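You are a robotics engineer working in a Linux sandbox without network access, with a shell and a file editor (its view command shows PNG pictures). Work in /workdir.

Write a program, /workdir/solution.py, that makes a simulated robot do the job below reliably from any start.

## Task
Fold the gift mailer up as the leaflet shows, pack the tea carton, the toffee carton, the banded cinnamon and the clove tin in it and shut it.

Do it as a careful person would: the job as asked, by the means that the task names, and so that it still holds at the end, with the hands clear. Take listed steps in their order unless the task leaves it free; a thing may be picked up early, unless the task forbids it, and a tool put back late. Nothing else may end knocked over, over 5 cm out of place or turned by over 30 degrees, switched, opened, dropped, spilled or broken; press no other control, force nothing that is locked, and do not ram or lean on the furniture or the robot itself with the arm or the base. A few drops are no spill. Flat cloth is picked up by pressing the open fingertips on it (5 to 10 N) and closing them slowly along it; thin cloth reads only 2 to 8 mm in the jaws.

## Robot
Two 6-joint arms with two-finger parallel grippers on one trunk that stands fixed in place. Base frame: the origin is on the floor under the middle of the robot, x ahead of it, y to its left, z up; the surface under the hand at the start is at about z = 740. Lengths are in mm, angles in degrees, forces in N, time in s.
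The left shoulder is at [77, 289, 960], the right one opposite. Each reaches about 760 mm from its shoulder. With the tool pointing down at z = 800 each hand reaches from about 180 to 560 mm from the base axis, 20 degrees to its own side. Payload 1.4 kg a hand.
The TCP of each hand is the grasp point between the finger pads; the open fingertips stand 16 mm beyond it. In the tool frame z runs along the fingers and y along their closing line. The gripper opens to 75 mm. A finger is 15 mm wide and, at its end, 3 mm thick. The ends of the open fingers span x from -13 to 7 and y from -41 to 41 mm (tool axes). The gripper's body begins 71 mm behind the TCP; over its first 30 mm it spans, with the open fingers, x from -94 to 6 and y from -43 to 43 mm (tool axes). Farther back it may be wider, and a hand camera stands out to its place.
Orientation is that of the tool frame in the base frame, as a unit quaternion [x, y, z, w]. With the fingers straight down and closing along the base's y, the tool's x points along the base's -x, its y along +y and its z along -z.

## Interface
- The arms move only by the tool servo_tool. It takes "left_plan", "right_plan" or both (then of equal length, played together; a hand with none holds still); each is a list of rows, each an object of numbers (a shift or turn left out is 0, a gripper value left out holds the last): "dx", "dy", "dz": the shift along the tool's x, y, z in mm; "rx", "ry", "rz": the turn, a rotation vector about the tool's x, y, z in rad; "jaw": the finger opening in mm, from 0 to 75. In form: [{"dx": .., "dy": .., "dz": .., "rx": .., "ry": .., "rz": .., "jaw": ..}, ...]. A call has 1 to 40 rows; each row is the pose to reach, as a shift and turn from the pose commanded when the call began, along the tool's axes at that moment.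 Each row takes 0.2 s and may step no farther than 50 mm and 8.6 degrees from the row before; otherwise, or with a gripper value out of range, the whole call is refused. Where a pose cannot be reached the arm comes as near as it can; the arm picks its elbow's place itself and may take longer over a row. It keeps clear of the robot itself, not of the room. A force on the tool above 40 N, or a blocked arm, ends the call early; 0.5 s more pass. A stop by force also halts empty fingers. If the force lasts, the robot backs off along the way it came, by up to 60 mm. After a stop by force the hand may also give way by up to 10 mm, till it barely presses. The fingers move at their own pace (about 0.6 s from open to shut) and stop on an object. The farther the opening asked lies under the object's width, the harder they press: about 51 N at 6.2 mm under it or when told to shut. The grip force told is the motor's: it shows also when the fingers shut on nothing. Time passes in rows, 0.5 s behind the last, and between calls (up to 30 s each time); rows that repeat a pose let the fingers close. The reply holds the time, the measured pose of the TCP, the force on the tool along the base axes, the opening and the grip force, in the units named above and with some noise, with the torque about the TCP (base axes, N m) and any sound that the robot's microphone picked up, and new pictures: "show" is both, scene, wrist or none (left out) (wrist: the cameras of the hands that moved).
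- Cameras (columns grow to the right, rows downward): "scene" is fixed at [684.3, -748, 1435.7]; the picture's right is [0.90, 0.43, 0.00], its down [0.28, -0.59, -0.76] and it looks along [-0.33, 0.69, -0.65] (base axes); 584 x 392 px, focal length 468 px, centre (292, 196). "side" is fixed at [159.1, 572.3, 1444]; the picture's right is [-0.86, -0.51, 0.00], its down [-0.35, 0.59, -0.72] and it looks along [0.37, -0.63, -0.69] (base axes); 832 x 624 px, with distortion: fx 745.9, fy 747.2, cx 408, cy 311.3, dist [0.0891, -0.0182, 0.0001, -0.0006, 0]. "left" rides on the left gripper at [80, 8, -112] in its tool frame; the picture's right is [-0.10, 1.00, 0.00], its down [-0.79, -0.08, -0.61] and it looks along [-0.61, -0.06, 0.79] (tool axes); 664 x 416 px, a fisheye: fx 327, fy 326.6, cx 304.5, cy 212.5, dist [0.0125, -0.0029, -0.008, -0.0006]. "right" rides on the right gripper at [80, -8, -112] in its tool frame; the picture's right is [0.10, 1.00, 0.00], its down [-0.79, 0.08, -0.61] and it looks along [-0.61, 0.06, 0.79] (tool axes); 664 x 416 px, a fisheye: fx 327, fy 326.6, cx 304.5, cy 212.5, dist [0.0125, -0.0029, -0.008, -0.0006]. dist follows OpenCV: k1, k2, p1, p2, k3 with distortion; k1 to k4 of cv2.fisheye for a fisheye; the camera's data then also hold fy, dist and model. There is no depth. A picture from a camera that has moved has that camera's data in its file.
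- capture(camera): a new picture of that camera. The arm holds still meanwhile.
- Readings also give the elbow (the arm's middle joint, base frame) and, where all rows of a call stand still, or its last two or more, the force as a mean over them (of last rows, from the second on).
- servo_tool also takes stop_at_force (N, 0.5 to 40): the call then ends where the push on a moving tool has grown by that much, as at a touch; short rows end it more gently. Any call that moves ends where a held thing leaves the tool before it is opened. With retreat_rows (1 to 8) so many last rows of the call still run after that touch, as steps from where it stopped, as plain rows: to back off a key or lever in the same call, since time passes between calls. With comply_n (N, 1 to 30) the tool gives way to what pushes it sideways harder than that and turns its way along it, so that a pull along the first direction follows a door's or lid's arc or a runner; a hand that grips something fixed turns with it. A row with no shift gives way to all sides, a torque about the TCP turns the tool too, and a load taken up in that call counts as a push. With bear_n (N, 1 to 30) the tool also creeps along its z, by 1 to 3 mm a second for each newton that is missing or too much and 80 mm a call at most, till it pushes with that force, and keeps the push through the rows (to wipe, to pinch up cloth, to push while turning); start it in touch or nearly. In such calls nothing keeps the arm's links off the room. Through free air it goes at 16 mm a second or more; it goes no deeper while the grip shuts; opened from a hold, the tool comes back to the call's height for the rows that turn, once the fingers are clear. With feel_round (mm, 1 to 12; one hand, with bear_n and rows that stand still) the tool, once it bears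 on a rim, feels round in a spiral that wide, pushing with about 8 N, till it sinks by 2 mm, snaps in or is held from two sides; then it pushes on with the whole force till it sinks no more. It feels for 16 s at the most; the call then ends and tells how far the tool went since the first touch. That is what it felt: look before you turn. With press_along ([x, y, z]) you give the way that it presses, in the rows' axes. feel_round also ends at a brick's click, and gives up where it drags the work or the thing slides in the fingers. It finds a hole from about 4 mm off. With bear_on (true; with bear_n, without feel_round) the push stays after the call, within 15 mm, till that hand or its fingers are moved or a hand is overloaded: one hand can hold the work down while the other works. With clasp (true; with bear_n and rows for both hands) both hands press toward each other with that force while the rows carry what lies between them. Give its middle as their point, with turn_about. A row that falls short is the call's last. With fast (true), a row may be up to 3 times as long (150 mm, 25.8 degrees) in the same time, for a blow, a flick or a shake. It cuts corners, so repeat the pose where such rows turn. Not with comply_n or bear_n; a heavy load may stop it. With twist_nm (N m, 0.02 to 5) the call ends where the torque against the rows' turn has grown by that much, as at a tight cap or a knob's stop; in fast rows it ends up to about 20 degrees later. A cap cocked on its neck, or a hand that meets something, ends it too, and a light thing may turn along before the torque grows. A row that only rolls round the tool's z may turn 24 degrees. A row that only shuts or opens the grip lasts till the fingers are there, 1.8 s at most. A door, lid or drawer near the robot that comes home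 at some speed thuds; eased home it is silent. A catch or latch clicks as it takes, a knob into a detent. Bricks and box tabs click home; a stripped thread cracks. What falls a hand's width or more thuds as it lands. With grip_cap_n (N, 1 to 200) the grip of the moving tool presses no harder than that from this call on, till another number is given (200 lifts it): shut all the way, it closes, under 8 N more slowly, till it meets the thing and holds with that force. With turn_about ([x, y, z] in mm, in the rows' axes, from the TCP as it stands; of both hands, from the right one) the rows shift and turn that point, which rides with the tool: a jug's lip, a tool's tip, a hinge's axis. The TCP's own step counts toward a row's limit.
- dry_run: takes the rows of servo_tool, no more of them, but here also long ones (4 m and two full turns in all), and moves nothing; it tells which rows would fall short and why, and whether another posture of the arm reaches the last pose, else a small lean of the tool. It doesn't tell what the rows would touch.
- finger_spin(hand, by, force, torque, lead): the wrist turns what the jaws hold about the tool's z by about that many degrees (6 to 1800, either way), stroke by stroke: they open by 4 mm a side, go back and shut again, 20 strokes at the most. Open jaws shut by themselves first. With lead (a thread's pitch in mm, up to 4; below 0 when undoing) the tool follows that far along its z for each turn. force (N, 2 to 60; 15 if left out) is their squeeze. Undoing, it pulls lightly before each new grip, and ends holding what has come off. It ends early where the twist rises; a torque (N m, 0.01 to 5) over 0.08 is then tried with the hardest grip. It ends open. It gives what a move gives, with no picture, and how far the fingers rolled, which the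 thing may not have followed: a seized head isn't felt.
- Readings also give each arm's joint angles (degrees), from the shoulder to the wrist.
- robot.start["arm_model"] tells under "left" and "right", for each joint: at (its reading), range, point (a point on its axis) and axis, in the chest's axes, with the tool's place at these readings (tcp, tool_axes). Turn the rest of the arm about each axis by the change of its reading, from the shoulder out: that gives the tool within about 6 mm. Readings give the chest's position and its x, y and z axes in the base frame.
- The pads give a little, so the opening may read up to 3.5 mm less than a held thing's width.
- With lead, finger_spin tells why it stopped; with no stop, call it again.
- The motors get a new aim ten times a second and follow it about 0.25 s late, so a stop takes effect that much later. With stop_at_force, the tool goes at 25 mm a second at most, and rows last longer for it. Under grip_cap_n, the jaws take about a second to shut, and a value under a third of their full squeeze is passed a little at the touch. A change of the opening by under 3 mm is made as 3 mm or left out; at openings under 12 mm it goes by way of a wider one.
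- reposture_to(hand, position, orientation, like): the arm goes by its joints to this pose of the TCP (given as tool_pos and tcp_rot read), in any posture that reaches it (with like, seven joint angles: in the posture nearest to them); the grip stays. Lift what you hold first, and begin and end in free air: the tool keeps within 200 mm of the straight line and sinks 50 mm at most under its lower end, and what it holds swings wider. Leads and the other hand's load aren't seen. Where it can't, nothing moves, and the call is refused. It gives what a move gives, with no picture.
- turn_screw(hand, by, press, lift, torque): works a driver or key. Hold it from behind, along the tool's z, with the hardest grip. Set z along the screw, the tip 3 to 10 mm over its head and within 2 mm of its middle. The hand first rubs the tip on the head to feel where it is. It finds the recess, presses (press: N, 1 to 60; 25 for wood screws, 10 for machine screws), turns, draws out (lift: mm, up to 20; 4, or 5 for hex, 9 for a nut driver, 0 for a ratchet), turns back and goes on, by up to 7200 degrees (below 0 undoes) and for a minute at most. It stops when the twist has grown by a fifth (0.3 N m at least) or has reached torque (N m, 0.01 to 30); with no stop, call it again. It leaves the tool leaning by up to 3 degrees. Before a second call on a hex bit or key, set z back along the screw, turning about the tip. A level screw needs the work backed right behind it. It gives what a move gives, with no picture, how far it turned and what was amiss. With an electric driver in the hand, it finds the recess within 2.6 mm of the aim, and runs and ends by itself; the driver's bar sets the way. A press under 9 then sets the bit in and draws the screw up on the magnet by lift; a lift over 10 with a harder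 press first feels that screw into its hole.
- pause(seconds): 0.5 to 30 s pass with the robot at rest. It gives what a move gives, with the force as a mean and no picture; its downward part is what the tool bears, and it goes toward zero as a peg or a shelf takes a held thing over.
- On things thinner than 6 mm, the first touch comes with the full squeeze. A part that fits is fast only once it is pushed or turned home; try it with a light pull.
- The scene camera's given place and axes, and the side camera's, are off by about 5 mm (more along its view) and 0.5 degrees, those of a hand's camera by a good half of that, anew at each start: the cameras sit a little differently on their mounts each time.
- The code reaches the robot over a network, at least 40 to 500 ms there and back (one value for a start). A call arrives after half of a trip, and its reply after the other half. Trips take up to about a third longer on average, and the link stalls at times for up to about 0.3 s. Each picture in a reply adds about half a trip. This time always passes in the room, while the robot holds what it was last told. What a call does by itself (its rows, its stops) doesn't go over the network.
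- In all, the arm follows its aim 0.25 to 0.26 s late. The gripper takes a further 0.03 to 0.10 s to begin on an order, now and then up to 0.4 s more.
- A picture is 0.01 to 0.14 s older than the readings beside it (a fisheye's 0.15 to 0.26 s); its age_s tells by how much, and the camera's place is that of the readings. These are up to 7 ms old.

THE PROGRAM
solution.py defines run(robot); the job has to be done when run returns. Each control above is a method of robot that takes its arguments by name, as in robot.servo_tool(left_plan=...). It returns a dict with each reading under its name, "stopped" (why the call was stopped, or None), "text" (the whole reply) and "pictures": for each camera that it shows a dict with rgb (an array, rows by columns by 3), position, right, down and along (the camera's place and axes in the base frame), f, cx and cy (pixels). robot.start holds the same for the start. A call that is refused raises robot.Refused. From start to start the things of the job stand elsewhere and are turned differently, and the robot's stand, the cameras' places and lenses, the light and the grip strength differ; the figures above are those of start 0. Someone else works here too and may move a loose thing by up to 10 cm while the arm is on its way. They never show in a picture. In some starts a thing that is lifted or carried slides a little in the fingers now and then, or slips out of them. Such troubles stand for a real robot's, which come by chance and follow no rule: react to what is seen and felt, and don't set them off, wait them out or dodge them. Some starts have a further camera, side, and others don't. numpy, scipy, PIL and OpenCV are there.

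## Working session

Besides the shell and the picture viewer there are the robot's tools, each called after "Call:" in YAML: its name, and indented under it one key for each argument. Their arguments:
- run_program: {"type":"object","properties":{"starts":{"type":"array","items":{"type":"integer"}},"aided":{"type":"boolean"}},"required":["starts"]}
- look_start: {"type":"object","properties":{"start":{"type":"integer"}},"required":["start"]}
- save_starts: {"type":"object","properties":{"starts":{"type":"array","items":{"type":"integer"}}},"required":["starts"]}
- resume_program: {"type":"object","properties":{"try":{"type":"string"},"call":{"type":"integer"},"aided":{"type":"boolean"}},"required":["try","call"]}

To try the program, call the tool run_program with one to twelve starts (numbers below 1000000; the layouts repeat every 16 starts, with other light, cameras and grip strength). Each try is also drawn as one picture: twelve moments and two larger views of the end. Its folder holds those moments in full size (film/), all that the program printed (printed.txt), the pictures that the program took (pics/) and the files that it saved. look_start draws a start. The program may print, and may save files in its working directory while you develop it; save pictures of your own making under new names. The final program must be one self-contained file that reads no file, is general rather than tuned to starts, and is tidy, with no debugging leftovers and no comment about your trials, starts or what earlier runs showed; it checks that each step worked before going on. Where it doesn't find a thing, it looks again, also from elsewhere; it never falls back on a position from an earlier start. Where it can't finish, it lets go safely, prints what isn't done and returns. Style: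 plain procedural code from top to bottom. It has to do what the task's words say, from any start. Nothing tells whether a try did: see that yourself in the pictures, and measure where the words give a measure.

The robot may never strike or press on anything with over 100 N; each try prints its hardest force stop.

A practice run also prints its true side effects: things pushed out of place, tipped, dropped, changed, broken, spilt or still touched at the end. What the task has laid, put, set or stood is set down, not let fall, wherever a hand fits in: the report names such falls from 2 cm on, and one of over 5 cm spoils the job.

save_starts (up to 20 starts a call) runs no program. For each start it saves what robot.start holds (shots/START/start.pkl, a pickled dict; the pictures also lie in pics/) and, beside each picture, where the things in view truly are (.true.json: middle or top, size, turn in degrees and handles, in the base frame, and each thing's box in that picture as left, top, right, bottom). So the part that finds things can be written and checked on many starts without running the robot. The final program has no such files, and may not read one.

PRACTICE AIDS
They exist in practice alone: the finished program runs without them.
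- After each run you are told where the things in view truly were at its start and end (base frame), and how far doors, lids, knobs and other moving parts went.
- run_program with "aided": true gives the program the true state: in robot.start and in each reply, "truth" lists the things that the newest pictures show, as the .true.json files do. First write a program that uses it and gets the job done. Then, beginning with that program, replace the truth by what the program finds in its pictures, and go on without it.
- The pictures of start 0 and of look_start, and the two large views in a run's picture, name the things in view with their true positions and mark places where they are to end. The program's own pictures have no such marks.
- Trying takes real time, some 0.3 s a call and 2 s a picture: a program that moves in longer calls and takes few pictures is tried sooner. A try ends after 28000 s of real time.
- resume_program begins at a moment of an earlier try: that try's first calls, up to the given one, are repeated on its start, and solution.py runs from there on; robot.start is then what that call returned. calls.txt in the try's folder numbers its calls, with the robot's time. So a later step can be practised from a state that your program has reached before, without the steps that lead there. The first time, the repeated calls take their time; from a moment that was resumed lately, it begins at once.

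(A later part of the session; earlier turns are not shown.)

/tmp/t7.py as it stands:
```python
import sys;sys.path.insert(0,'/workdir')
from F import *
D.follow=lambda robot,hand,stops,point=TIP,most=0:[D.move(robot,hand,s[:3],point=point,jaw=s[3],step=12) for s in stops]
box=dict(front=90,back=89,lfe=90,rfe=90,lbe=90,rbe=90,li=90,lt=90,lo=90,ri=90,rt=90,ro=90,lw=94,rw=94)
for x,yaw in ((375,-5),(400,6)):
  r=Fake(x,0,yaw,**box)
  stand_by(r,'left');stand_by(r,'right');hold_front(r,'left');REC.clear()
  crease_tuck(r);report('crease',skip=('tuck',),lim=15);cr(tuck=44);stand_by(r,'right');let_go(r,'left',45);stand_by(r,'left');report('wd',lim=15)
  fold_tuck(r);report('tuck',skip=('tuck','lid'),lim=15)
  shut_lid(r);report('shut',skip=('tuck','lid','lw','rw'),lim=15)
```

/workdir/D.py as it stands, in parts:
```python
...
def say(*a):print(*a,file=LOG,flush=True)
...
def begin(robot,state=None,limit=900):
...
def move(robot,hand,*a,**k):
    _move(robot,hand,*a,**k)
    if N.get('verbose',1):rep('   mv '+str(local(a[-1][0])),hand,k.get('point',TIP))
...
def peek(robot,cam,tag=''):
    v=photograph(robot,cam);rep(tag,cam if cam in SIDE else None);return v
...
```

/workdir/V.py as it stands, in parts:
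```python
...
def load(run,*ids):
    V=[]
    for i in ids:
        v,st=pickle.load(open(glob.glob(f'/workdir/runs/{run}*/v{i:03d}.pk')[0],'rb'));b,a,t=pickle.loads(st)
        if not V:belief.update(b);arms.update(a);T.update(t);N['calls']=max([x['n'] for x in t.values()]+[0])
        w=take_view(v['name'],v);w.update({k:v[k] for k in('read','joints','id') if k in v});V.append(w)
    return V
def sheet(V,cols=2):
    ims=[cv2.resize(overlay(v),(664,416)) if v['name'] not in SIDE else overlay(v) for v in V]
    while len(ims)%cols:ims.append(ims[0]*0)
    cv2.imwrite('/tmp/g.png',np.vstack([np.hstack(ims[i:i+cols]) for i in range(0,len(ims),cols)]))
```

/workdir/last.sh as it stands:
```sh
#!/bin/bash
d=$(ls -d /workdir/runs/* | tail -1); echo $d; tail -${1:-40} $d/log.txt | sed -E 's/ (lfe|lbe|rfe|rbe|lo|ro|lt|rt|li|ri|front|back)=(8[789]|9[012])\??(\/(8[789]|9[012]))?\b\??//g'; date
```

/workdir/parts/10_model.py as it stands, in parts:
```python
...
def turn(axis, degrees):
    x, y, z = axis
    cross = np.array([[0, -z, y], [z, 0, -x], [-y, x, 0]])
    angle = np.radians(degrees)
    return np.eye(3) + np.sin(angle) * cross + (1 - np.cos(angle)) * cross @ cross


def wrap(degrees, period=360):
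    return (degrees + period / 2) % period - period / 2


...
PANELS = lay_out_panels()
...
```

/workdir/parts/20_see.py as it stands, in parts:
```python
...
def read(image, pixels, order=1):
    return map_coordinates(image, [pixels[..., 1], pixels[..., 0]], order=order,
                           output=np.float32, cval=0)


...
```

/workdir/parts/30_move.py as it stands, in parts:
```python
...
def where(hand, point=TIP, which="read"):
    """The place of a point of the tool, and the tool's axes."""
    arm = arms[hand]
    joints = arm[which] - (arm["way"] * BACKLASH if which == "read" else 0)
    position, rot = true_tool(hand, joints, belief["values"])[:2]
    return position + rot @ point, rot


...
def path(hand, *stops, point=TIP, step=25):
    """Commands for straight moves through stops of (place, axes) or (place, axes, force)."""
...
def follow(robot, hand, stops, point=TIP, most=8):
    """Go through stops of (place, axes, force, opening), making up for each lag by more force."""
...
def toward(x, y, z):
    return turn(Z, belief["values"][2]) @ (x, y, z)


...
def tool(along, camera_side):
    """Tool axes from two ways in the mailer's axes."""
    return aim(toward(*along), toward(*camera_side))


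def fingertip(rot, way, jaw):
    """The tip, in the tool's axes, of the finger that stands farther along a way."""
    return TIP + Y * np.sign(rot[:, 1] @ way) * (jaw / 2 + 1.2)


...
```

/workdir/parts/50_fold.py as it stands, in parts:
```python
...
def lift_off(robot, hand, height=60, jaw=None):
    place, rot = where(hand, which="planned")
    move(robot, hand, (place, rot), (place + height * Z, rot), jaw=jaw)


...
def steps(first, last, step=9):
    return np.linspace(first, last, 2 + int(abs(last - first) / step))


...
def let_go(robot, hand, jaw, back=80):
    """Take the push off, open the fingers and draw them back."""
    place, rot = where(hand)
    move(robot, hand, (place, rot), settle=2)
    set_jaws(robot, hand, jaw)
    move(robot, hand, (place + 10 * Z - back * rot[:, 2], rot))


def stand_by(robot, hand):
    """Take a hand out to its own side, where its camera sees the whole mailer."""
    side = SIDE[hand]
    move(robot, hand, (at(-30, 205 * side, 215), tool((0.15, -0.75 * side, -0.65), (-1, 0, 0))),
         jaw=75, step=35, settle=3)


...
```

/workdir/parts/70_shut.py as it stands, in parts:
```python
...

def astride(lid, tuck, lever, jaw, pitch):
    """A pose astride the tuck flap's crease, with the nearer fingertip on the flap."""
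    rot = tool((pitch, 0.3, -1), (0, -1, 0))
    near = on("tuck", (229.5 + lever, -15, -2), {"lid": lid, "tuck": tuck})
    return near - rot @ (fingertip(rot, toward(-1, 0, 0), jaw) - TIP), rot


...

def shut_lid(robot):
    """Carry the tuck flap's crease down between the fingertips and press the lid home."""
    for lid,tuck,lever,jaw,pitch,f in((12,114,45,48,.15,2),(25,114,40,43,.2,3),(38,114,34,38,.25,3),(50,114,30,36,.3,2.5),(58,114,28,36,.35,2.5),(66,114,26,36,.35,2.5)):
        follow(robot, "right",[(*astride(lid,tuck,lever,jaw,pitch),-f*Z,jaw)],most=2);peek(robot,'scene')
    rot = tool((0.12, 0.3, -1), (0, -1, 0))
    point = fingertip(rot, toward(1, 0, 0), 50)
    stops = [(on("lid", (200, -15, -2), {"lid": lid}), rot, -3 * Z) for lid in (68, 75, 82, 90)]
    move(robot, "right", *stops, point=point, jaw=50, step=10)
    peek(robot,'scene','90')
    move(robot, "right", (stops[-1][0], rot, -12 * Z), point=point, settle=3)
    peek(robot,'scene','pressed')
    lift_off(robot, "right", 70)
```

```bash
cd /workdir; python - <<'E'
s=open('parts/70_shut.py').read()
a=s.index("def astride")
s=s[:a]+'''def shut_lid(robot):
    """Press the tuck flap down, carry it in between the fingertips and press the lid home."""
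    def stop(lid, tuck, force, ahead=0, slack=0):
        rot = turn(toward(0, -1, 0), 7 + lid / 5) @ tool((0, 0.3, -1), (0, -1, 0))
        near = on("tuck", (273, -15, -2), {"lid": lid, "tuck": tuck})
        jaw = min(43 * np.sin(np.radians(tuck)) / np.cos(np.radians(lid * 0.8 - 7)) + slack, 75)
        return (near - rot @ (fingertip(rot, toward(-1, 0, 0), jaw) - TIP), rot,
                toward(ahead, 0, -force), jaw)

    start = belief["values"][CREASE["tuck"]]
    place, rot = stop(0, start, 0, slack=50)[:2]
    move(robot, "right", (place + toward(-15, -30, 45), rot), (place + 8 * Z, rot), jaw=75, step=25)
    for st in [stop(7, 65, 2.5, 0.9, 40), stop(7, 85, 4.5, 1.6, 32), stop(7, 103, 5, 1.7, 25),
               stop(8, 116, 5, 1.7, 15), stop(16, 116, 5, 1, 6), stop(26, 116, 4.5, 0.5, 1), stop(38, 116, 4, 0.3),
               stop(48, 116, 3.5, 0.3), stop(57, 116, 3.2), stop(65, 116, 3)]:
        follow(robot,"right",[st]);peek(robot,'scene')
    far, rot = where("right", fingertip(st[1], toward(1, 0, 0), st[3]))
    for jaw in (62, 75):
        move(robot, "right", (far, rot, -4 * Z), point=fingertip(rot, toward(1, 0, 0), jaw), jaw=jaw, settle=0)
    peek(robot,'scene','open')
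    point, rot = fingertip(rot, toward(1, 0, 0), 75), tool((0.1, 0.3, -1), (0, -1, 0))
    stops = [(on("lid", (178, -15, -2), {"lid": lid}), rot, -5 * Z) for lid in (70, 77, 84, 90)]
    move(robot, "right", *stops, point=point, step=10)
    peek(robot,'scene','90')
    move(robot, "right", (stops[-1][0], rot, -15 * Z), point=point, settle=3)
    peek(robot,'scene','pressed')
    lift_off(robot, "right", 70)
'''
open('parts/70_shut.py','w').write(s)
E
cat > solution.py <<'E'
import sys; sys.path.insert(0,'/workdir')
from D import *
def run(robot):
    robot=begin(robot,'065_start4/tuck',limit=900);N['verbose']=1
    try:
        shut_lid(robot);robot.pause(seconds=3);peek(robot,'left','end')
    except Trouble as e:say('TROUBLE',e)
E
```

```text
(no output)
```

Call:
resume_program:
  try: "065_start4"
  call: 259
  aided: true

```text
start 4: the program ran to its end; ended at 677 s after 31 calls; force stops 0; side effects: none; picture: runs/066_start4/film.png
truly, at the start (base frame, mm): gift mailer middle [456.0, -7.0, 741.0], turned -88.0 degrees; tea carton middle [565.0, 373.0, 750.0], turned 68.0 degrees; gift mailer inside top [460.0, -7.0, 743.0], turned -88.0 degrees; toffee carton middle [311.0, 275.0, 749.0], turned 109.0 degrees; banded cinnamon middle [339.0, -291.0, 749.0], turned 128.0 degrees; clove tin middle [448.0, -308.0, 749.0], turned 89.0 degrees; gift mailer left front ear middle [364.0, 114.0, 741.0], turned to -0.0 degrees (shut 90.0, open 0.0); gift mailer left inner wall middle [447.0, 197.0, 741.0], turned to 0.0 degrees (shut 90.0, open 0.0); gift mailer left wall top middle [449.0, 163.0, 741.0], turned to 0.0 degrees (shut 90.0, open 0.0); gift mailer right front ear middle [375.0, -135.0, 741.0], turned to -0.0 degrees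 (shut 90.0, open 0.0); gift mailer left outer wall middle [450.0, 128.0, 741.0], turned to -0.0 degrees (shut 90.0, open 0.0); gift mailer front wall middle [368.0, -11.0, 741.0], turned to 0.0 degrees (shut 90.0, open 0.0); gift mailer right outer wall middle [462.0, -142.0, 741.0], turned to -0.0 degrees (shut 90.0, open 0.0); gift mailer right wall top middle [463.0, -176.0, 741.0], turned to 0.0 degrees (shut 90.0, open 0.0); gift mailer right inner wall middle [465.0, -211.0, 741.0], turned to 0.0 degrees (shut 90.0, open 0.0); gift mailer left back ear middle [537.0, 122.0, 741.0], turned to 0.0 degrees (shut 90.0, open 0.0)
truly, at the end (base frame, mm): gift mailer middle [353.0, -19.0, 741.0], turned -90.0 degrees; tea carton middle [565.0, 373.0, 750.0], turned 68.0 degrees; gift mailer inside top [357.0, -19.0, 743.0], turned -90.0 degrees; toffee carton middle [308.0, 271.0, 749.0], turned 111.0 degrees; banded cinnamon middle [336.0, -285.0, 749.0], turned 131.0 degrees; clove tin middle [448.0, -308.0, 749.0], turned 89.0 degrees; gift mailer tuck flap middle [342.0, -19.0, 906.0], turned to 71.2 degrees (shut 90.0, open 0.0); gift mailer lid middle [389.0, -19.0, 856.0], turned to 19.4 degrees (shut 90.0, open 0.0); gift mailer right lid wing middle [368.0, -109.0, 848.0], turned to 93.9 degrees (shut 90.0, open 0.0); gift mailer right wall top middle [353.0, -119.0, 805.0], turned to 88.2 degrees (shut 90.0, open 0.0); gift mailer left lid wing middle [367.0, 72.0, 848.0], turned to 93.3 degrees (shut 90.0, open 0.0); gift mailer back wall middle [409.0, -19.0, 773.0], turned to 91.1 degrees (shut 90.0, open 0.0); gift mailer front wall middle [296.0, -19.0, 773.0], turned to 89.5 degrees (shut 90.0, open 0.0); gift mailer right inner wall middle [353.0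, -115.0, 774.0], turned to 91.1 degrees (shut 90.0, open 0.0); gift mailer right outer wall middle [353.0, -122.0, 773.0], turned to 89.6 degrees (shut 90.0, open 0.0); gift mailer left wall top middle [353.0, 81.0, 805.0], turned to 89.0 degrees (shut 90.0, open 0.0)
truly, parts that move: gift mailer left front ear turns from 90 (shut) to 0 (open) degrees: -0 at the start, -0 to -0 on the way, -0 at the end; gift mailer left inner wall turns from 90 (shut) to 0 (open) degrees: 0 at the start, 0 to 90.3 on the way, 90.3 at the end; gift mailer left wall top turns from 90 (shut) to 0 (open) degrees: 0 at the start, 0 to 89.1 on the way, 89 at the end; gift mailer right front ear turns from 90 (shut) to 0 (open) degrees: -0 at the start, -0 to -0 on the way, -0 at the end; gift mailer left outer wall turns from 90 (shut) to 0 (open) degrees: -0 at the start, -0 to 89.6 on the way, 89.6 at the end; gift mailer front wall turns from 90 (shut) to 0 (open) degrees: 0 at the start, 0 to 89.6 on the way, 89.5 at the end; gift mailer right outer wall turns from 90 (shut) to 0 (open) degrees: -0 at the start, -0 to 89.6 on the way, 89.6 at the end; gift mailer right wall top turns from 90 (shut) to 0 (open) degrees: 0 at the start, 0 to 88.3 on the way, 88.2 at the end
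```

```bash
cd /workdir; ./last.sh 70 | grep -v "^ \["
```

```text
/workdir/runs/066_start4
   mv [ 71.2 -15.  220.3] r [ 73.9 -13.  217.2] F [ 0.2 -0.3 -0.5] w 75.0 [392 -11 3] tuck=43 lw=93 rw=94
   mv [ 45.4 -15.  195.9] r [ 48.  -14.1 195.5] F [ 0.7 -0.3 -2.3] w 75.0 [392 -11 3] lid=8 tuck=61 lw=93 rw=94
   mv [ 42.2 -15.  181.1] r [ 43.8 -14.8 179.7] F [ 0.9 -0.5 -2.7] w 75.0 [392 -11 3] lid=9 tuck=85 lw=93 rw=94
   mv [ 39.9 -15.  167. ] r [ 41.4 -15.2 166.9] F [ 1.8 -0.2 -4.9] w 67.1 [392 -11 3] lid=10 tuck=105 lw=93 rw=94
   mv [ 35.5 -15.  156.1] r [ 35.4 -14.3 156.2] F [ 1.7 -0.4 -4.3] w 54.0 [392 -11 3] lid=12 tuck=121 lw=93 rw=94
   mv [ 19.4 -15.  148.3] r [ 17.7 -15.  141.6] F [ 0.4 -1.  -1.7] w 45.1 [392 -11 3] lid=12 tuck=123 lw=93 rw=94
   mv [  4.3 -15.  136.7] r [ 13.5 -14.5 138.6] F [-0.7 -0.3 -3.6] w 39.6 [390 -11 3] lid=15 tuck=128 lw=93 rw=94
   mv [ -7.7 -15.  120.7] r [  3.4 -13.8 129.1] F [-0.2  0.6 -5.9] w 40.5 [390 -11 3] lid=23 tuck=128 lw=93 rw=94
   mv [-13.8 -15.  106. ] r [ -4.5 -13.3 116.5] F [ 0.3  0.9 -6.5] w 44.9 [390 -11 3] lid=32 tuck=127 lw=93 rw=94
   mv [-16.4 -15.   92.1] r [ -8.3 -12.8  99.8] F [ 0.4  0.8 -6.6] w 48.7 [391 -10 3] lid=43 tuck=128 lw=93 rw=94
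   mv [-15.9 -15.   79.7] r [ -6.5 -12.3  89.9] F [ 0.6  0.9 -7. ] w 55.2 [392 -10 3] lid=47 tuck=126 lw=93 rw=94
   mv [ 19.8 -12.7 100.8] r [ 23.  -12.9 101. ] F [-1.6 -0.3 -2.5] w 63.4 [392 -10 3] lid=45 tuck=117 lw=93 rw=94
   mv [ 19.8 -12.7 100.8] r [ 24.3 -13.3 102.4] F [-2.4 -0.5 -1.9] w 75.0 [388 -10 3] lid=39 tuck=75 lw=93 rw=94
open [388 -10 3] lid=39 tuck=74 lw=93 rw=94
   mv [ -0.3 -15.   67.9] r [31.7 -9.5 94.8] F [ -0.6   1.9 -11.7] w 75.0 [383 -8 2] lid=28 tuck=86 lw=93 rw=94
90 [383 -8 2] lid=28 tuck=86 lw=93 rw=94
   mv [ -0.3 -15.   67.9] r [ 28.2 -11.6  90.5] F [ -0.4   1.9 -19.9] w 75.0 [383 -8 2] lid=28 tuck=86 lw=93 rw=94
pressed [383 -8 2] lid=28 tuck=86 lw=93 rw=94
   mv [-38.8 -15.  134. ] r [-37.9 -17.7 131.5] F [-0.9  0.3  2.1] w 75.0 [353 -19 0] lid=19 tuck=71 lw=93 rw=94
end l [-26.7 210.4 214.8] F [ 0.4 -2.  -0.8] w 74.8 [353 -19 0] lid=19 tuck=71 lw=93 rw=94
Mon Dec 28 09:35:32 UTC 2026
```

```bash
cd /workdir; python - <<'E'
s=open('parts/70_shut.py').read()
a=s.index("def shut_lid")
s=s[:a]+'''def shut_lid(robot):
    """Press the tuck flap down, carry it in between the fingertips and press the lid home."""
    def stop(lid, tuck, force, ahead=0, slack=0):
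        rot = turn(toward(0, -1, 0), 6 + lid / 3) @ tool((0, 0.45, -1), (0, -1, 0))
        near = on("tuck", (272, -25, -2), {"lid": lid, "tuck": tuck})
        jaw = min(43 * np.sin(np.radians(tuck)) / np.cos(np.radians(lid / 1.5 - 6)) + slack, 75)
        return (near - rot @ (fingertip(rot, toward(-1, 0, 0), jaw) - TIP), rot,
                toward(ahead, 0, -force), jaw)

    start = belief["values"][CREASE["tuck"]]
    place, rot = stop(0, start, 0, slack=50)[:2]
    move(robot, "right", (place + toward(-15, -30, 45), rot), (place + 8 * Z, rot), jaw=75, step=25)
    sts=[stop(7, 65, 2.5, 0.9, 40), stop(7, 85, 4.5, 1.6, 32), stop(7, 103, 5, 1.7, 25),
               stop(10, 112, 5, 1.3, 17), stop(18, 112, 5, 0.7, 10), stop(28, 112, 5.5, 0.3, 5), stop(38, 113, 6, 0, 4),
               stop(48, 114, 6, 0, 3), stop(57, 114, 6, 0, 3), stop(64, 114, 6, 0, 3), stop(66, 114, 6, 0, 3)]
    follow(robot,"right",sts)
    peek(robot,'scene','in')
    rot = tool((0.1, -0.8, -1), (0, 1, 0))

    def press(lid, force):
        return on("lid", (205, 55, -2), {"lid": lid}), rot, -force * Z

    move(robot, "left", (press(62, 0)[0] + toward(10, 60, 70), rot), press(52, 0), jaw=0, step=30)
    move(robot, "left", press(66, 4), step=8)
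    peek(robot,'scene','held')
    let_go(robot, "right", 75)
    peek(robot,'scene','free')
    move(robot, "left", *[press(lid, 5) for lid in steps(68, 90, 5)], step=10)
    peek(robot,'scene','90')
    move(robot, "left", press(90, 15), settle=3)
    peek(robot,'scene','pressed')
    lift_off(robot, "left", 70)
    stand_by(robot,'right');stand_by(robot,'left')
'''
open('parts/70_shut.py','w').write(s)
E
sed -i "/fold_tuck(r)/d" /tmp/t7.py; python /tmp/t7.py | grep -a shut
```

```text
shut l n=65 room 24(J4) apart 12
shut r n=75 room 20(J4) apart 10 | front finger 14@44
shut l n=65 room 39(J4) apart 12
shut r n=75 room 8(J4) apart 10 | front finger 14@44
```

Call:
resume_program:
  try: "065_start4"
  call: 259
  aided: true

```text
start 4: the program ran to its end; ended at 696 s after 29 calls; force stops 0; side effects: none; picture: runs/067_start4/film.png
truly, at the start (base frame, mm): gift mailer middle [456.0, -7.0, 741.0], turned -88.0 degrees; tea carton middle [565.0, 373.0, 750.0], turned 68.0 degrees; gift mailer inside top [460.0, -7.0, 743.0], turned -88.0 degrees; toffee carton middle [311.0, 275.0, 749.0], turned 109.0 degrees; banded cinnamon middle [339.0, -291.0, 749.0], turned 128.0 degrees; clove tin middle [448.0, -308.0, 749.0], turned 89.0 degrees; gift mailer left front ear middle [364.0, 114.0, 741.0], turned to -0.0 degrees (shut 90.0, open 0.0); gift mailer left inner wall middle [447.0, 197.0, 741.0], turned to 0.0 degrees (shut 90.0, open 0.0); gift mailer left wall top middle [449.0, 163.0, 741.0], turned to 0.0 degrees (shut 90.0, open 0.0); gift mailer right front ear middle [375.0, -135.0, 741.0], turned to -0.0 degrees (shut 90.0, open 0.0); gift mailer left outer wall middle [450.0, 128.0, 741.0], turned to -0.0 degrees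 (shut 90.0, open 0.0); gift mailer front wall middle [368.0, -11.0, 741.0], turned to 0.0 degrees (shut 90.0, open 0.0); gift mailer right outer wall middle [462.0, -142.0, 741.0], turned to -0.0 degrees (shut 90.0, open 0.0); gift mailer right wall top middle [463.0, -176.0, 741.0], turned to 0.0 degrees (shut 90.0, open 0.0); gift mailer right inner wall middle [465.0, -211.0, 741.0], turned to 0.0 degrees (shut 90.0, open 0.0); gift mailer left back ear middle [537.0, 122.0, 741.0], turned to 0.0 degrees (shut 90.0, open 0.0)
truly, at the end (base frame, mm): gift mailer middle [408.0, -14.0, 741.0], turned -79.0 degrees; tea carton middle [565.0, 373.0, 750.0], turned 68.0 degrees; gift mailer inside top [412.0, -13.0, 743.0], turned -79.0 degrees; toffee carton middle [308.0, 271.0, 749.0], turned 111.0 degrees; banded cinnamon middle [336.0, -285.0, 749.0], turned 131.0 degrees; clove tin middle [448.0, -308.0, 749.0], turned 89.0 degrees; gift mailer right lid wing middle [421.0, -104.0, 818.0], turned to 93.9 degrees (shut 90.0, open 0.0); gift mailer right wall top middle [426.0, -113.0, 805.0], turned to 88.1 degrees (shut 90.0, open 0.0); gift mailer left lid wing middle [388.0, 74.0, 818.0], turned to 93.3 degrees (shut 90.0, open 0.0); gift mailer left wall top middle [390.0, 84.0, 805.0], turned to 88.9 degrees (shut 90.0, open 0.0); gift mailer right front ear middle [396.0, -118.0, 771.0], turned to 89.5 degrees (shut 90.0, open 0.0); gift mailer right outer wall middle [427.0, -116.0, 773.0], turned to 89.6 degrees (shut 90.0, open 0.0); gift mailer tuck flap middle [348.0, -25.0, 861.0], turned to 50.9 degrees (shut 90.0, open 0.0); gift mailer right inner wall middle [426.0, -109.0, 774.0], turned to 91.2 degrees (shut 90.0, open 0.0); gift mailer left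 outer wall middle [389.0, 88.0, 773.0], turned to 89.6 degrees (shut 90.0, open 0.0); gift mailer lid middle [418.0, -12.0, 836.0], turned to 53.3 degrees (shut 90.0, open 0.0)
truly, parts that move: gift mailer left front ear turns from 90 (shut) to 0 (open) degrees: -0 at the start, -0 to -0 on the way, -0 at the end; gift mailer left inner wall turns from 90 (shut) to 0 (open) degrees: 0 at the start, 0 to 90.4 on the way, 90.4 at the end; gift mailer left wall top turns from 90 (shut) to 0 (open) degrees: 0 at the start, 0 to 89.1 on the way, 88.9 at the end; gift mailer right front ear turns from 90 (shut) to 0 (open) degrees: -0 at the start, -0 to 89.5 on the way, 89.5 at the end; gift mailer left outer wall turns from 90 (shut) to 0 (open) degrees: -0 at the start, -0 to 89.6 on the way, 89.6 at the end; gift mailer front wall turns from 90 (shut) to 0 (open) degrees: 0 at the start, 0 to 91.2 on the way, 90.9 at the end; gift mailer right outer wall turns from 90 (shut) to 0 (open) degrees: -0 at the start, -0 to 89.6 on the way, 89.6 at the end; gift mailer right wall top turns from 90 (shut) to 0 (open) degrees: 0 at the start, 0 to 88.3 on the way, 88.1 at the end
```

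```bash
cd /workdir; ./last.sh 70 | grep -v "^ \["
```

```text
/workdir/runs/067_start4
   mv [ 71.9 -25.  218.9] r [ 70.1 -26.2 214.7] F [ 0.5 -0.   0.2] w 75.0 [392 -11 3] tuck=44 lw=93 rw=94
   mv [ 46.4 -25.  195.5] r [ 51.7 -25.4 195.6] F [ 0.3 -0.3 -2. ] w 75.0 [392 -11 3] lid=9 tuck=55 lw=93 rw=94
   mv [ 43.2 -25.  181.1] r [ 42.8 -26.1 182. ] F [ 1.1 -0.1 -4. ] w 75.0 [392 -11 3] lid=12 tuck=76 lw=93 rw=94
   mv [ 40.9 -25.  167.3] r [ 39.4 -25.8 172.3] F [ 2.2  0.8 -7.2] w 67.1 [392 -11 3] lid=12 tuck=94 lw=93 rw=94
   mv [ 33.4 -25.  158.1] r [ 25.8 -25.8 155.3] F [ 2.3  0.3 -6. ] w 57.1 [392 -11 3] lid=21 tuck=114 lw=93 rw=94
   mv [ 18.  -25.  150.4] r [  9.5 -26.6 139.1] F [ 1.3 -0.8 -2.6] w 50.1 [397 -10 4] lid=23 tuck=113 lw=93 rw=94
   mv [  2.6 -25.  138.6] r [  2.8 -26.6 133.2] F [-0.4 -1.1 -0.9] w 46.2 [397 -10 4] lid=28 tuck=114 lw=93 rw=94
   mv [ -7.7 -25.  124.9] r [ -6.8 -26.3 125.5] F [-0.2 -0.1 -3.1] w 46.1 [396 -10 4] lid=34 tuck=112 lw=93 rw=94
   mv [-15.  -25.  109.8] r [-19.9 -26.2 111.3] F [ 1.6  0.8 -5.5] w 46.1 [397 -10 4] lid=48 tuck=105 lw=93 rw=94
   mv [-18.8 -25.   96.1] r [-25.1 -27.1  87.9] F [ 2.   0.3 -4.3] w 49.1 [405 -10 5] lid=67 tuck=86 lw=93 rw=94
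   mv [-19.9 -25.   85.3] r [-24.  -27.6  78.3] F [ 0.3 -0.7 -1. ] w 52.4 [409 -10 5] lid=74 tuck=79 lw=93 rw=94
   mv [-19.9 -25.   82.2] r [-23.3 -27.8  77.1] F [ 0.3 -0.7 -0.2] w 52.2 [410 -10 5] lid=75 tuck=78 lw=93 rw=94
in [410 -10 5] lid=75 tuck=78 lw=93 rw=94
   mv [ -6.6  55.  120.3] l [-10.   56.8 117. ] F [ 0.4 -0.5 -0.2] w 0.0 [411 -10 5] lid=75 tuck=77 lw=93 rw=94
   mv [-18.2  55.  102.9] l [-25.1  65.4  91.7] F [-0.1 -0.8 -1.7] w 0.0 [413 -8 7] lid=77 tuck=68 lw=93 rw=94
held [413 -8 7] lid=77 tuck=68 lw=93 rw=94
   mv [-24.1 -27.6  76.1] r [-25.2 -27.6  74.8] F [ 0.1 -0.1 -0.2] w 52.2 [413 -8 7] lid=77 tuck=67 lw=93 rw=94
   mv [-57.  -59.9 151.5] r [-57.6 -60.4 149.3] F [-0.6 -0.4  1.5] w 75.0 [413 -8 7] lid=77 tuck=64 lw=93 rw=94
free [413 -8 7] lid=77 tuck=64 lw=93 rw=94
   mv [-27.3  55.   68.6] l [-25.5  61.7  74.3] F [  1.2  -4.7 -11.3] w 0.0 [415 -12 7] lid=87 tuck=44 lw=93 rw=94?
90 [415 -12 7] lid=87 tuck=44 lw=93 rw=94?
   mv [-27.3  55.   68.6] l [-26.1  63.9  70.3] F [  0.6  -3.7 -19.4] w 0.0 [415 -12 7] lid=87 tuck=35 lw=93 rw=94?
pressed [415 -12 7] lid=87 tuck=34 lw=93 rw=94?
   mv [-27.3  55.  138.6] l [-28.3  57.5 136. ] F [-0.8  0.4  2.8] w 0.0 [408 -14 11] lid=53 tuck=51 lw=93 rw=94
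   mv [ -30. -205.  215.] r [ -31.1 -205.1  211.2] F [-0.1 -0.7  1.1] w 75.0 [408 -14 11] lid=53 tuck=51 lw=93 rw=94
   mv [-30. 205. 215.] l [-30.2 206.  215.1] F [ 0.3 -0.5  0.9] w 74.3 [408 -14 11] lid=53? tuck=51 lw=93 rw=94
end l [-30.2 206.  215.1] F [ 0.3 -0.5  0.9] w 74.3 [408 -14 11] lid=53? tuck=51 lw=93 rw=94
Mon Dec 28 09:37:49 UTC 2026
```

```bash
cd /workdir; python - <<'E'
s=open('parts/70_shut.py').read()
a=s.index("def shut_lid")
s=s[:a]+'''def shut_lid(robot):
    """Press the tuck flap down, carry it in between the fingertips and press the lid home."""
    def stop(lid, tuck, force, ahead, jaw):
        rot = turn(toward(0, -1, 0), 4 + 0.58 * lid) @ tool((0, 0.45, -1), (0, -1, 0))
        near = on("tuck", (274, -25, -2), {"lid": lid, "tuck": tuck})
        return (near - rot @ (fingertip(rot, toward(-1, 0, 0), jaw) - TIP), rot,
                toward(ahead, 0, -force), jaw)

    start = belief["values"][CREASE["tuck"]]
    place, rot = stop(0, start, 0, 0, 75)[:2]
    move(robot, "right", (place + toward(-15, -30, 45), rot), (place + 8 * Z, rot), jaw=75, step=25)
    sts=[stop(7, 65, 2.5, 0.9, 75), stop(7, 85, 4.5, 1.6, 75), stop(7, 105, 5, 1.7, 66),
               stop(8, 122, 5, 1.7, 52), stop(10, 132, 5, 1, 38)]
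    follow(robot,"right",sts,most=3)
    follow(robot,"right",[stop(lid,132,4.5,0,38) for lid in (18,28,38,48,58,67,74,74)],most=5)
    peek(robot,'scene','in')
    rot = tool((0.1, -0.95, -1), (0, 1, 0))

    def press(lid, force):
        return on("lid", (205, 58, -2), {"lid": lid}), rot, -force * Z

    move(robot, "left", (press(62, 0)[0] + toward(10, 60, 70), rot), press(58, 0), jaw=0, step=30)
    move(robot, "left", press(74, 3.5), step=8)
    peek(robot,'scene','held')
    let_go(robot, "right", 52)
    peek(robot,'scene','free')
    move(robot, "left", *[press(lid, 5) for lid in steps(74, 90, 5)], step=10)
    peek(robot,'scene','90')
    move(robot, "left", press(90, 15), settle=3)
    peek(robot,'scene','pressed')
    lift_off(robot, "left", 70)
    stand_by(robot,'right');stand_by(robot,'left')
'''
open('parts/70_shut.py','w').write(s)
E
python /tmp/t7.py | grep -a shut
```

```text
shut l n=64 room 24(J4) apart 30
shut r n=79 room 18(J4) apart 26 | front finger -0@46
shut l n=64 room 39(J4) apart 30
shut r n=79 room 4(J4) apart 26 | front finger -0@46
```

Call:
resume_program:
  try: "065_start4"
  call: 259
  aided: true

```text
start 4: the program ran to its end; ended at 703 s after 33 calls; force stops 0; side effects: none; picture: runs/068_start4/film.png
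truly, at the start (base frame, mm): gift mailer middle [456.0, -7.0, 741.0], turned -88.0 degrees; tea carton middle [565.0, 373.0, 750.0], turned 68.0 degrees; gift mailer inside top [460.0, -7.0, 743.0], turned -88.0 degrees; toffee carton middle [311.0, 275.0, 749.0], turned 109.0 degrees; banded cinnamon middle [339.0, -291.0, 749.0], turned 128.0 degrees; clove tin middle [448.0, -308.0, 749.0], turned 89.0 degrees; gift mailer left front ear middle [364.0, 114.0, 741.0], turned to -0.0 degrees (shut 90.0, open 0.0); gift mailer left inner wall middle [447.0, 197.0, 741.0], turned to 0.0 degrees (shut 90.0, open 0.0); gift mailer left wall top middle [449.0, 163.0, 741.0], turned to 0.0 degrees (shut 90.0, open 0.0); gift mailer right front ear middle [375.0, -135.0, 741.0], turned to -0.0 degrees (shut 90.0, open 0.0); gift mailer left outer wall middle [450.0, 128.0, 741.0], turned to -0.0 degrees (shut 90.0, open 0.0); gift mailer front wall middle [368.0, -11.0, 741.0], turned to 0.0 degrees (shut 90.0, open 0.0); gift mailer right outer wall middle [462.0, -142.0, 741.0], turned to -0.0 degrees (shut 90.0, open 0.0); gift mailer right wall top middle [463.0, -176.0, 741.0], turned to 0.0 degrees (shut 90.0, open 0.0); gift mailer right inner wall middle [465.0, -211.0, 741.0], turned to 0.0 degrees (shut 90.0, open 0.0); gift mailer left back ear middle [537.0, 122.0, 741.0], turned to 0.0 degrees (shut 90.0, open 0.0)
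truly, at the end (base frame, mm): gift mailer middle [378.0, -5.0, 741.0], turned -74.0 degrees; tea carton middle [565.0, 373.0, 750.0], turned 68.0 degrees; toffee carton middle [308.0, 271.0, 749.0], turned 111.0 degrees; banded cinnamon middle [336.0, -285.0, 749.0], turned 131.0 degrees; clove tin middle [448.0, -308.0, 749.0], turned 89.0 degrees; gift mailer left wall top middle [351.0, 92.0, 805.0], turned to 89.0 degrees (shut 90.0, open 0.0); gift mailer right wall top middle [405.0, -101.0, 805.0], turned to 88.1 degrees (shut 90.0, open 0.0); gift mailer left outer wall middle [350.0, 95.0, 773.0], turned to 89.6 degrees (shut 90.0, open 0.0); gift mailer left lid wing middle [354.0, 83.0, 779.0], turned to 93.3 degrees (shut 90.0, open 0.0); gift mailer left inner wall middle [352.0, 88.0, 774.0], turned to 90.4 degrees (shut 90.0, open 0.0); gift mailer right front ear middle [374.0, -110.0, 772.0], turned to 89.5 degrees (shut 90.0, open 0.0); gift mailer right outer wall middle [406.0, -105.0, 773.0], turned to 89.6 degrees (shut 90.0, open 0.0); gift mailer right lid wing middle [403.0, -92.0, 779.0], turned to 93.9 degrees (shut 90.0, open 0.0); gift mailer right inner wall middle [404.0, -98.0, 774.0], turned to 91.2 degrees (shut 90.0, open 0.0); gift mailer lid middle [378.0, -5.0, 802.0], turned to 91.2 degrees (shut 90.0, open 0.0); gift mailer front wall middle [323.0, -20.0, 773.0], turned to 89.2 degrees (shut 90.0, open 0.0)
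truly, parts that move: gift mailer left front ear turns from 90 (shut) to 0 (open) degrees: -0 at the start, -0 to -0 on the way, -0 at the end; gift mailer left inner wall turns from 90 (shut) to 0 (open) degrees: 0 at the start, 0 to 90.4 on the way, 90.4 at the end; gift mailer left wall top turns from 90 (shut) to 0 (open) degrees: 0 at the start, 0 to 89.1 on the way, 89 at the end; gift mailer right front ear turns from 90 (shut) to 0 (open) degrees: -0 at the start, -0 to 89.5 on the way, 89.5 at the end; gift mailer left outer wall turns from 90 (shut) to 0 (open) degrees: -0 at the start, -0 to 89.6 on the way, 89.6 at the end; gift mailer front wall turns from 90 (shut) to 0 (open) degrees: 0 at the start, 0 to 90.2 on the way, 89.2 at the end; gift mailer right outer wall turns from 90 (shut) to 0 (open) degrees: -0 at the start, -0 to 89.6 on the way, 89.6 at the end; gift mailer right wall top turns from 90 (shut) to 0 (open) degrees: 0 at the start, 0 to 88.3 on the way, 88.1 at the end
```

```bash
cd /workdir; ./last.sh 70 | grep -v "^ \["
```

```text
/workdir/runs/068_start4
   mv [ 70.7 -25.  219. ] r [ 72.  -24.8 215.2] F [-0.1 -0.5  0.9] w 75.0 [392 -11 3] tuck=43 lw=93 rw=94
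   mv [ 44.5 -25.  196. ] r [ 48.3 -25.4 195. ] F [ 0.1 -0.6 -1.1] w 75.0 [392 -11 3] lid=9 tuck=60 lw=93 rw=94
   mv [ 41.3 -25.  180.9] r [ 40.8 -25.8 180.7] F [ 1.  -0.3 -3.3] w 75.0 [392 -11 3] lid=11 tuck=80 lw=93 rw=94
   mv [ 39.  -25.  164.9] r [ 38.1 -25.3 166.5] F [ 1.8  0.2 -5.4] w 65.9 [392 -11 3] lid=12 tuck=104 lw=93 rw=94
   mv [ 36.4 -25.  151.6] r [ 35.9 -25.2 153.6] F [ 2.3  0.3 -6.5] w 51.9 [392 -11 3] lid=10 tuck=126 lw=93 rw=94
   mv [ 31.9 -25.  143.5] r [ 26.5 -25.8 136.4] F [ 1.  -0.5 -3.3] w 38.1 [392 -11 3] lid=9 tuck=136 lw=93 rw=94
   mv [ 21.4 -25.  138. ] r [ 18.6 -26.  133.3] F [-0.2 -0.6 -2.8] w 38.4 [391 -11 3] lid=14 tuck=136 lw=93 rw=94
   mv [  9.8 -25.  129.1] r [ 11.6 -25.7 129.1] F [ 0.2  0.2 -4.2] w 38.4 [391 -11 3] lid=20 tuck=136 lw=93 rw=94
   mv [ -0.  -25.  118.4] r [  3.2 -25.5 122.6] F [-0.1  0.3 -4.3] w 38.5 [391 -11 3] lid=27 tuck=136 lw=93 rw=94
   mv [ -7.7 -25.  106.3] r [ -4.4 -25.2 111.3] F [ 0.4  1.  -5.8] w 38.6 [391 -11 3] lid=36 tuck=136 lw=93 rw=94
   mv [-13.  -25.   93.1] r [-17.9 -24.9  85.6] F [-0.3  0.  -4. ] w 38.6 [391 -11 3] lid=61 tuck=132 lw=93 rw=94
   mv [-15.7 -25.   80.6] r [-21.4 -25.1  74. ] F [ 0.5 -0.1 -3.5] w 38.6 [391 -11 3] lid=72 tuck=130 lw=93 rw=94
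   (lost)
   mv [-16.4 -25.   70.8] r [-17.1 -22.7  72.3] F [ 1.1 -0.3 -4.2] w 38.5 [399 -9 2] lid=73 tuck=128 lw=93 rw=94
   mv [-16.4 -25.   70.8] r [-16.4 -24.2  72.2] F [ 1.1 -0.4 -4.3] w 38.4 [399 -9 2] lid=73 tuck=128 lw=93 rw=94
in [399 -9 2] lid=73 tuck=128 lw=93 rw=94
   mv [-12.1  58.  113.2] l [-14.9  57.3 110.3] F [0.3 0.4 0.3] w 0.0 [399 -9 2] lid=73 tuck=128 lw=93 rw=94
   (lost)
   mv [-22.9  58.   91.9] l [-15.6  55.   93.5] F [-1.5  1.4 -1.6] w 0.0 [401 -6 4] lid=74 tuck=126 lw=93 rw=94
held [401 -6 4] lid=74 tuck=126 lw=93 rw=94
   mv [-15.4 -22.   74.3] r [-15.6 -22.2  74.1] F [ 0.1 -0.  -0.3] w 37.9 [401 -6 4] lid=74 tuck=126 lw=93 rw=94
   mv [-69.2 -55.8 132.9] r [-69.9 -55.7 131.3] F [-1.8 -0.9  2.6] w 51.9 [385 -11 15] lid=70 tuck=103 lw=93 rw=94
free [385 -11 15] lid=70 tuck=103 lw=93 rw=94
   mv [-27.3  58.   68.6] l [-31.5  63.4  69. ] F [ 1.2 -3.5 -8.5] w 0.0 [377 -4 16] lid=91 tuck=88 lw=93 rw=94?
90 [377 -4 16] lid=91 tuck=88 lw=93 rw=94?
   mv [-27.3  58.   68.6] l [-32.1  64.8  67.6] F [  0.8  -2.9 -17.6] w 0.0 [377 -4 16] lid=91 tuck=88 lw=93 rw=94?
pressed [377 -4 16] lid=91 tuck=88 lw=93 rw=94?
   mv [-27.3  58.  138.6] l [-31.5  59.8 136.4] F [ 1.1 -1.6 -1.2] w 0.0 [378 -5 16] lid=91 tuck=88 lw=93 rw=94
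   mv [ -30. -205.  215.] r [ -31.1 -206.5  212.2] F [0.8 0.8 0.4] w 75.0 [378 -5 16] lid=91 tuck=88 lw=93 rw=94
   mv [-30. 205. 215.] l [-33.2 207.3 212.6] F [ 1.5 -2.2 -0.4] w 74.5 [378 -5 16] lid=91 tuck=88? lw=93 rw=94
end l [-33.2 207.3 212.6] F [ 1.5 -2.2 -0.4] w 74.5 [378 -5 16] lid=91 tuck=88? lw=93 rw=94
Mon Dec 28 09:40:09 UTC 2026
```

```bash
cd /workdir
cat > /tmp/lay.py <<'E'
import json,glob,numpy as np,cv2,sys
sys.path.insert(0,'/workdir')
exec(open('/workdir/parts/10_model.py').read())
im=np.full((4*330,4*480,3),255,np.uint8)
for n in range(16):
    d=[p for p in glob.glob('/workdir/shots/*') if int(p.split('/')[-1])%16==n][0];T={}
    for f in glob.glob(d+'/pics/*.true.json'):
        for t in json.load(open(f))['things']:T[t['name']]=t
    o=np.array([240+480*(n%4),330*(n//4)+320]);P=lambda p:np.int32(o+np.array([-p[1],-p[0]])*.36)
    m=T['gift mailer'];R=turn(Z,m['yaw']+90)[:2,:2]
    for k in PANELS.values():cv2.polylines(im,[np.array([P(R@np.array(q)+m['centre'][:2]) for q in k[3]])],True,(40,90,140))
    s=f"{n:2d} M {m['centre'][0]:.0f} {m['centre'][1]:.0f} {wrap(m['yaw']+90):.0f}"
    for k,c in(('tea carton',(0,150,0)),('toffee carton',(0,0,220)),('banded cinnamon',(0,80,160)),('clove tin',(0,190,220))):
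        t=T.get(k)
        if not t:s+=' | none';continue
        R=turn(Z,t['yaw'])[:2,:2];sz=np.array(t['size'][:2]);cv2.fillPoly(im,[np.array([P(R@(sz*q/2)+t['centre'][:2]) for q in((1,1),(1,-1),(-1,-1),(-1,1))])],c)
        p=np.array(t['centre'][:2]);b=np.array([60,300*np.sign(p[1])]);r=p-b
        s+=f" | {p[0]:.0f} {p[1]:.0f} r{np.linalg.norm(r):.0f} a{wrap(t['yaw']+(90 if sz[1]>sz[0] else 0)-np.degrees(np.arctan2(r[1],r[0])),180):.0f} {t['size']}"
    for g in(1,-1):cv2.circle(im,tuple(P((60,300*g))),int(530*.36),(200,200,200));cv2.circle(im,tuple(P((60,300*g))),5,(0,0,0))
    cv2.putText(im,str(n),tuple(o-(230,290)),0,.8,(0,0,0),2)
    print(s,[k for k in T if 'mailer' not in k and k not in('tea carton','toffee carton','banded cinnamon','clove tin')])
cv2.imwrite('/tmp/g.png',im)
E
python /tmp/lay.py
```

```text
 0 M 407 -79 4 | 349 224 r299 a-52 [75.0, 45.0, 20.0] | 481 204 r432 a-42 [70.0, 42.0, 18.0] | 443 -408 r398 a37 [90.0, 28.0, 19.0] | 331 -341 r274 a-19 [48.0, 48.0, 19.0] []
 1 M 431 -209 22 | 558 156 r518 a-31 [75.0, 45.0, 20.0] | 676 64 r660 a80 [70.0, 42.0, 18.0] | 613 -562 r612 a-45 [90.0, 28.0, 19.0] | 661 -360 r604 a-43 [48.0, 48.0, 19.0] []
 2 M 384 66 -32 | 286 285 r226 a64 [75.0, 45.0, 20.0] | 575 330 r516 a8 [70.0, 42.0, 18.0] | 357 -393 r311 a-70 [90.0, 28.0, 19.0] | 326 -230 r275 a14 [48.0, 48.0, 19.0] []
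 3 M 444 -171 -66 | 413 346 r356 a32 [75.0, 45.0, 20.0] | 295 170 r269 a48 [70.0, 42.0, 18.0] | 297 -472 r293 a85 [90.0, 28.0, 19.0] | 294 -359 r241 a-80 [48.0, 48.0, 19.0] []
 4 M 456 -7 2 | 565 373 r510 a60 [75.0, 45.0, 20.0] | 311 275 r252 a-65 [70.0, 42.0, 18.0] | 339 -291 r279 a-54 [90.0, 28.0, 19.0] | 448 -308 r388 a-90 [48.0, 48.0, 19.0] []
 5 M 356 -14 31 | 345 368 r293 a-75 [75.0, 45.0, 20.0] | 510 261 r452 a33 [70.0, 42.0, 18.0] | 490 -255 r432 a59 [90.0, 28.0, 19.0] | 661 -160 r617 a-68 [48.0, 48.0, 19.0] []
 6 M 573 -241 -164 | 610 124 r577 a-74 [75.0, 45.0, 20.0] | 339 155 r314 a-5 [70.0, 42.0, 18.0] | 322 -471 r313 a-36 [90.0, 28.0, 19.0] | 409 -537 r422 a-68 [48.0, 48.0, 19.0] []
 7 M 339 65 19 | 547 317 r487 a-3 [75.0, 45.0, 20.0] | 419 434 r383 a-77 [70.0, 42.0, 18.0] | 393 -352 r337 a51 [90.0, 28.0, 19.0] | 589 -178 r543 a50 [48.0, 48.0, 19.0] []
 8 M 328 -11 -20 | 238 322 r179 a-55 [75.0, 45.0, 20.0] | 463 426 r422 a-32 [70.0, 42.0, 18.0] | 317 -309 r257 a27 [90.0, 28.0, 19.0] | 328 -389 r282 a37 [48.0, 48.0, 19.0] []
 9 M 247 -82 -4 | 313 345 r257 a71 [75.0, 45.0, 20.0] | 308 219 r261 a43 [70.0, 42.0, 18.0] | 482 -303 r422 a59 [90.0, 28.0, 19.0] | 382 -392 r335 a52 [48.0, 48.0, 19.0] []
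10 M 492 -68 173 | 439 275 r380 a-51 [75.0, 45.0, 20.0] | 566 339 r508 a69 [70.0, 42.0, 18.0] | 360 -338 r302 a-69 [90.0, 28.0, 19.0] | 532 -465 r500 a12 [48.0, 48.0, 19.0] []
11 M 406 49 -43 | 333 302 r273 a38 [75.0, 45.0, 20.0] | 528 308 r468 a0 [70.0, 42.0, 18.0] | 315 -328 r257 a7 [90.0, 28.0, 19.0] | 451 -244 r395 a-81 [48.0, 48.0, 19.0] []
12 M 465 66 -18 | 321 214 r275 a12 [75.0, 45.0, 20.0] | 457 351 r400 a-65 [70.0, 42.0, 18.0] | 714 -328 r655 a-56 [90.0, 28.0, 19.0] | 404 -321 r345 a54 [48.0, 48.0, 19.0] []
13 M 307 -25 30 | 235 311 r175 a72 [75.0, 45.0, 20.0] | 422 292 r362 a62 [70.0, 42.0, 18.0] | 360 -445 r333 a-32 [90.0, 28.0, 19.0] | 253 -290 r193 a21 [48.0, 48.0, 19.0] []
14 M 425 -103 -20 | 629 51 r621 a-69 [75.0, 45.0, 20.0] | 483 215 r431 a-28 [70.0, 42.0, 18.0] | 445 -424 r404 a41 [90.0, 28.0, 19.0] | 619 -329 r560 a-7 [48.0, 48.0, 19.0] []
15 M 475 -156 69 | 421 172 r383 a-80 [75.0, 45.0, 20.0] | 297 303 r237 a56 [70.0, 42.0, 18.0] | 384 -386 r335 a-25 [90.0, 28.0, 19.0] | 611 -399 r560 a-68 [48.0, 48.0, 19.0] []
```

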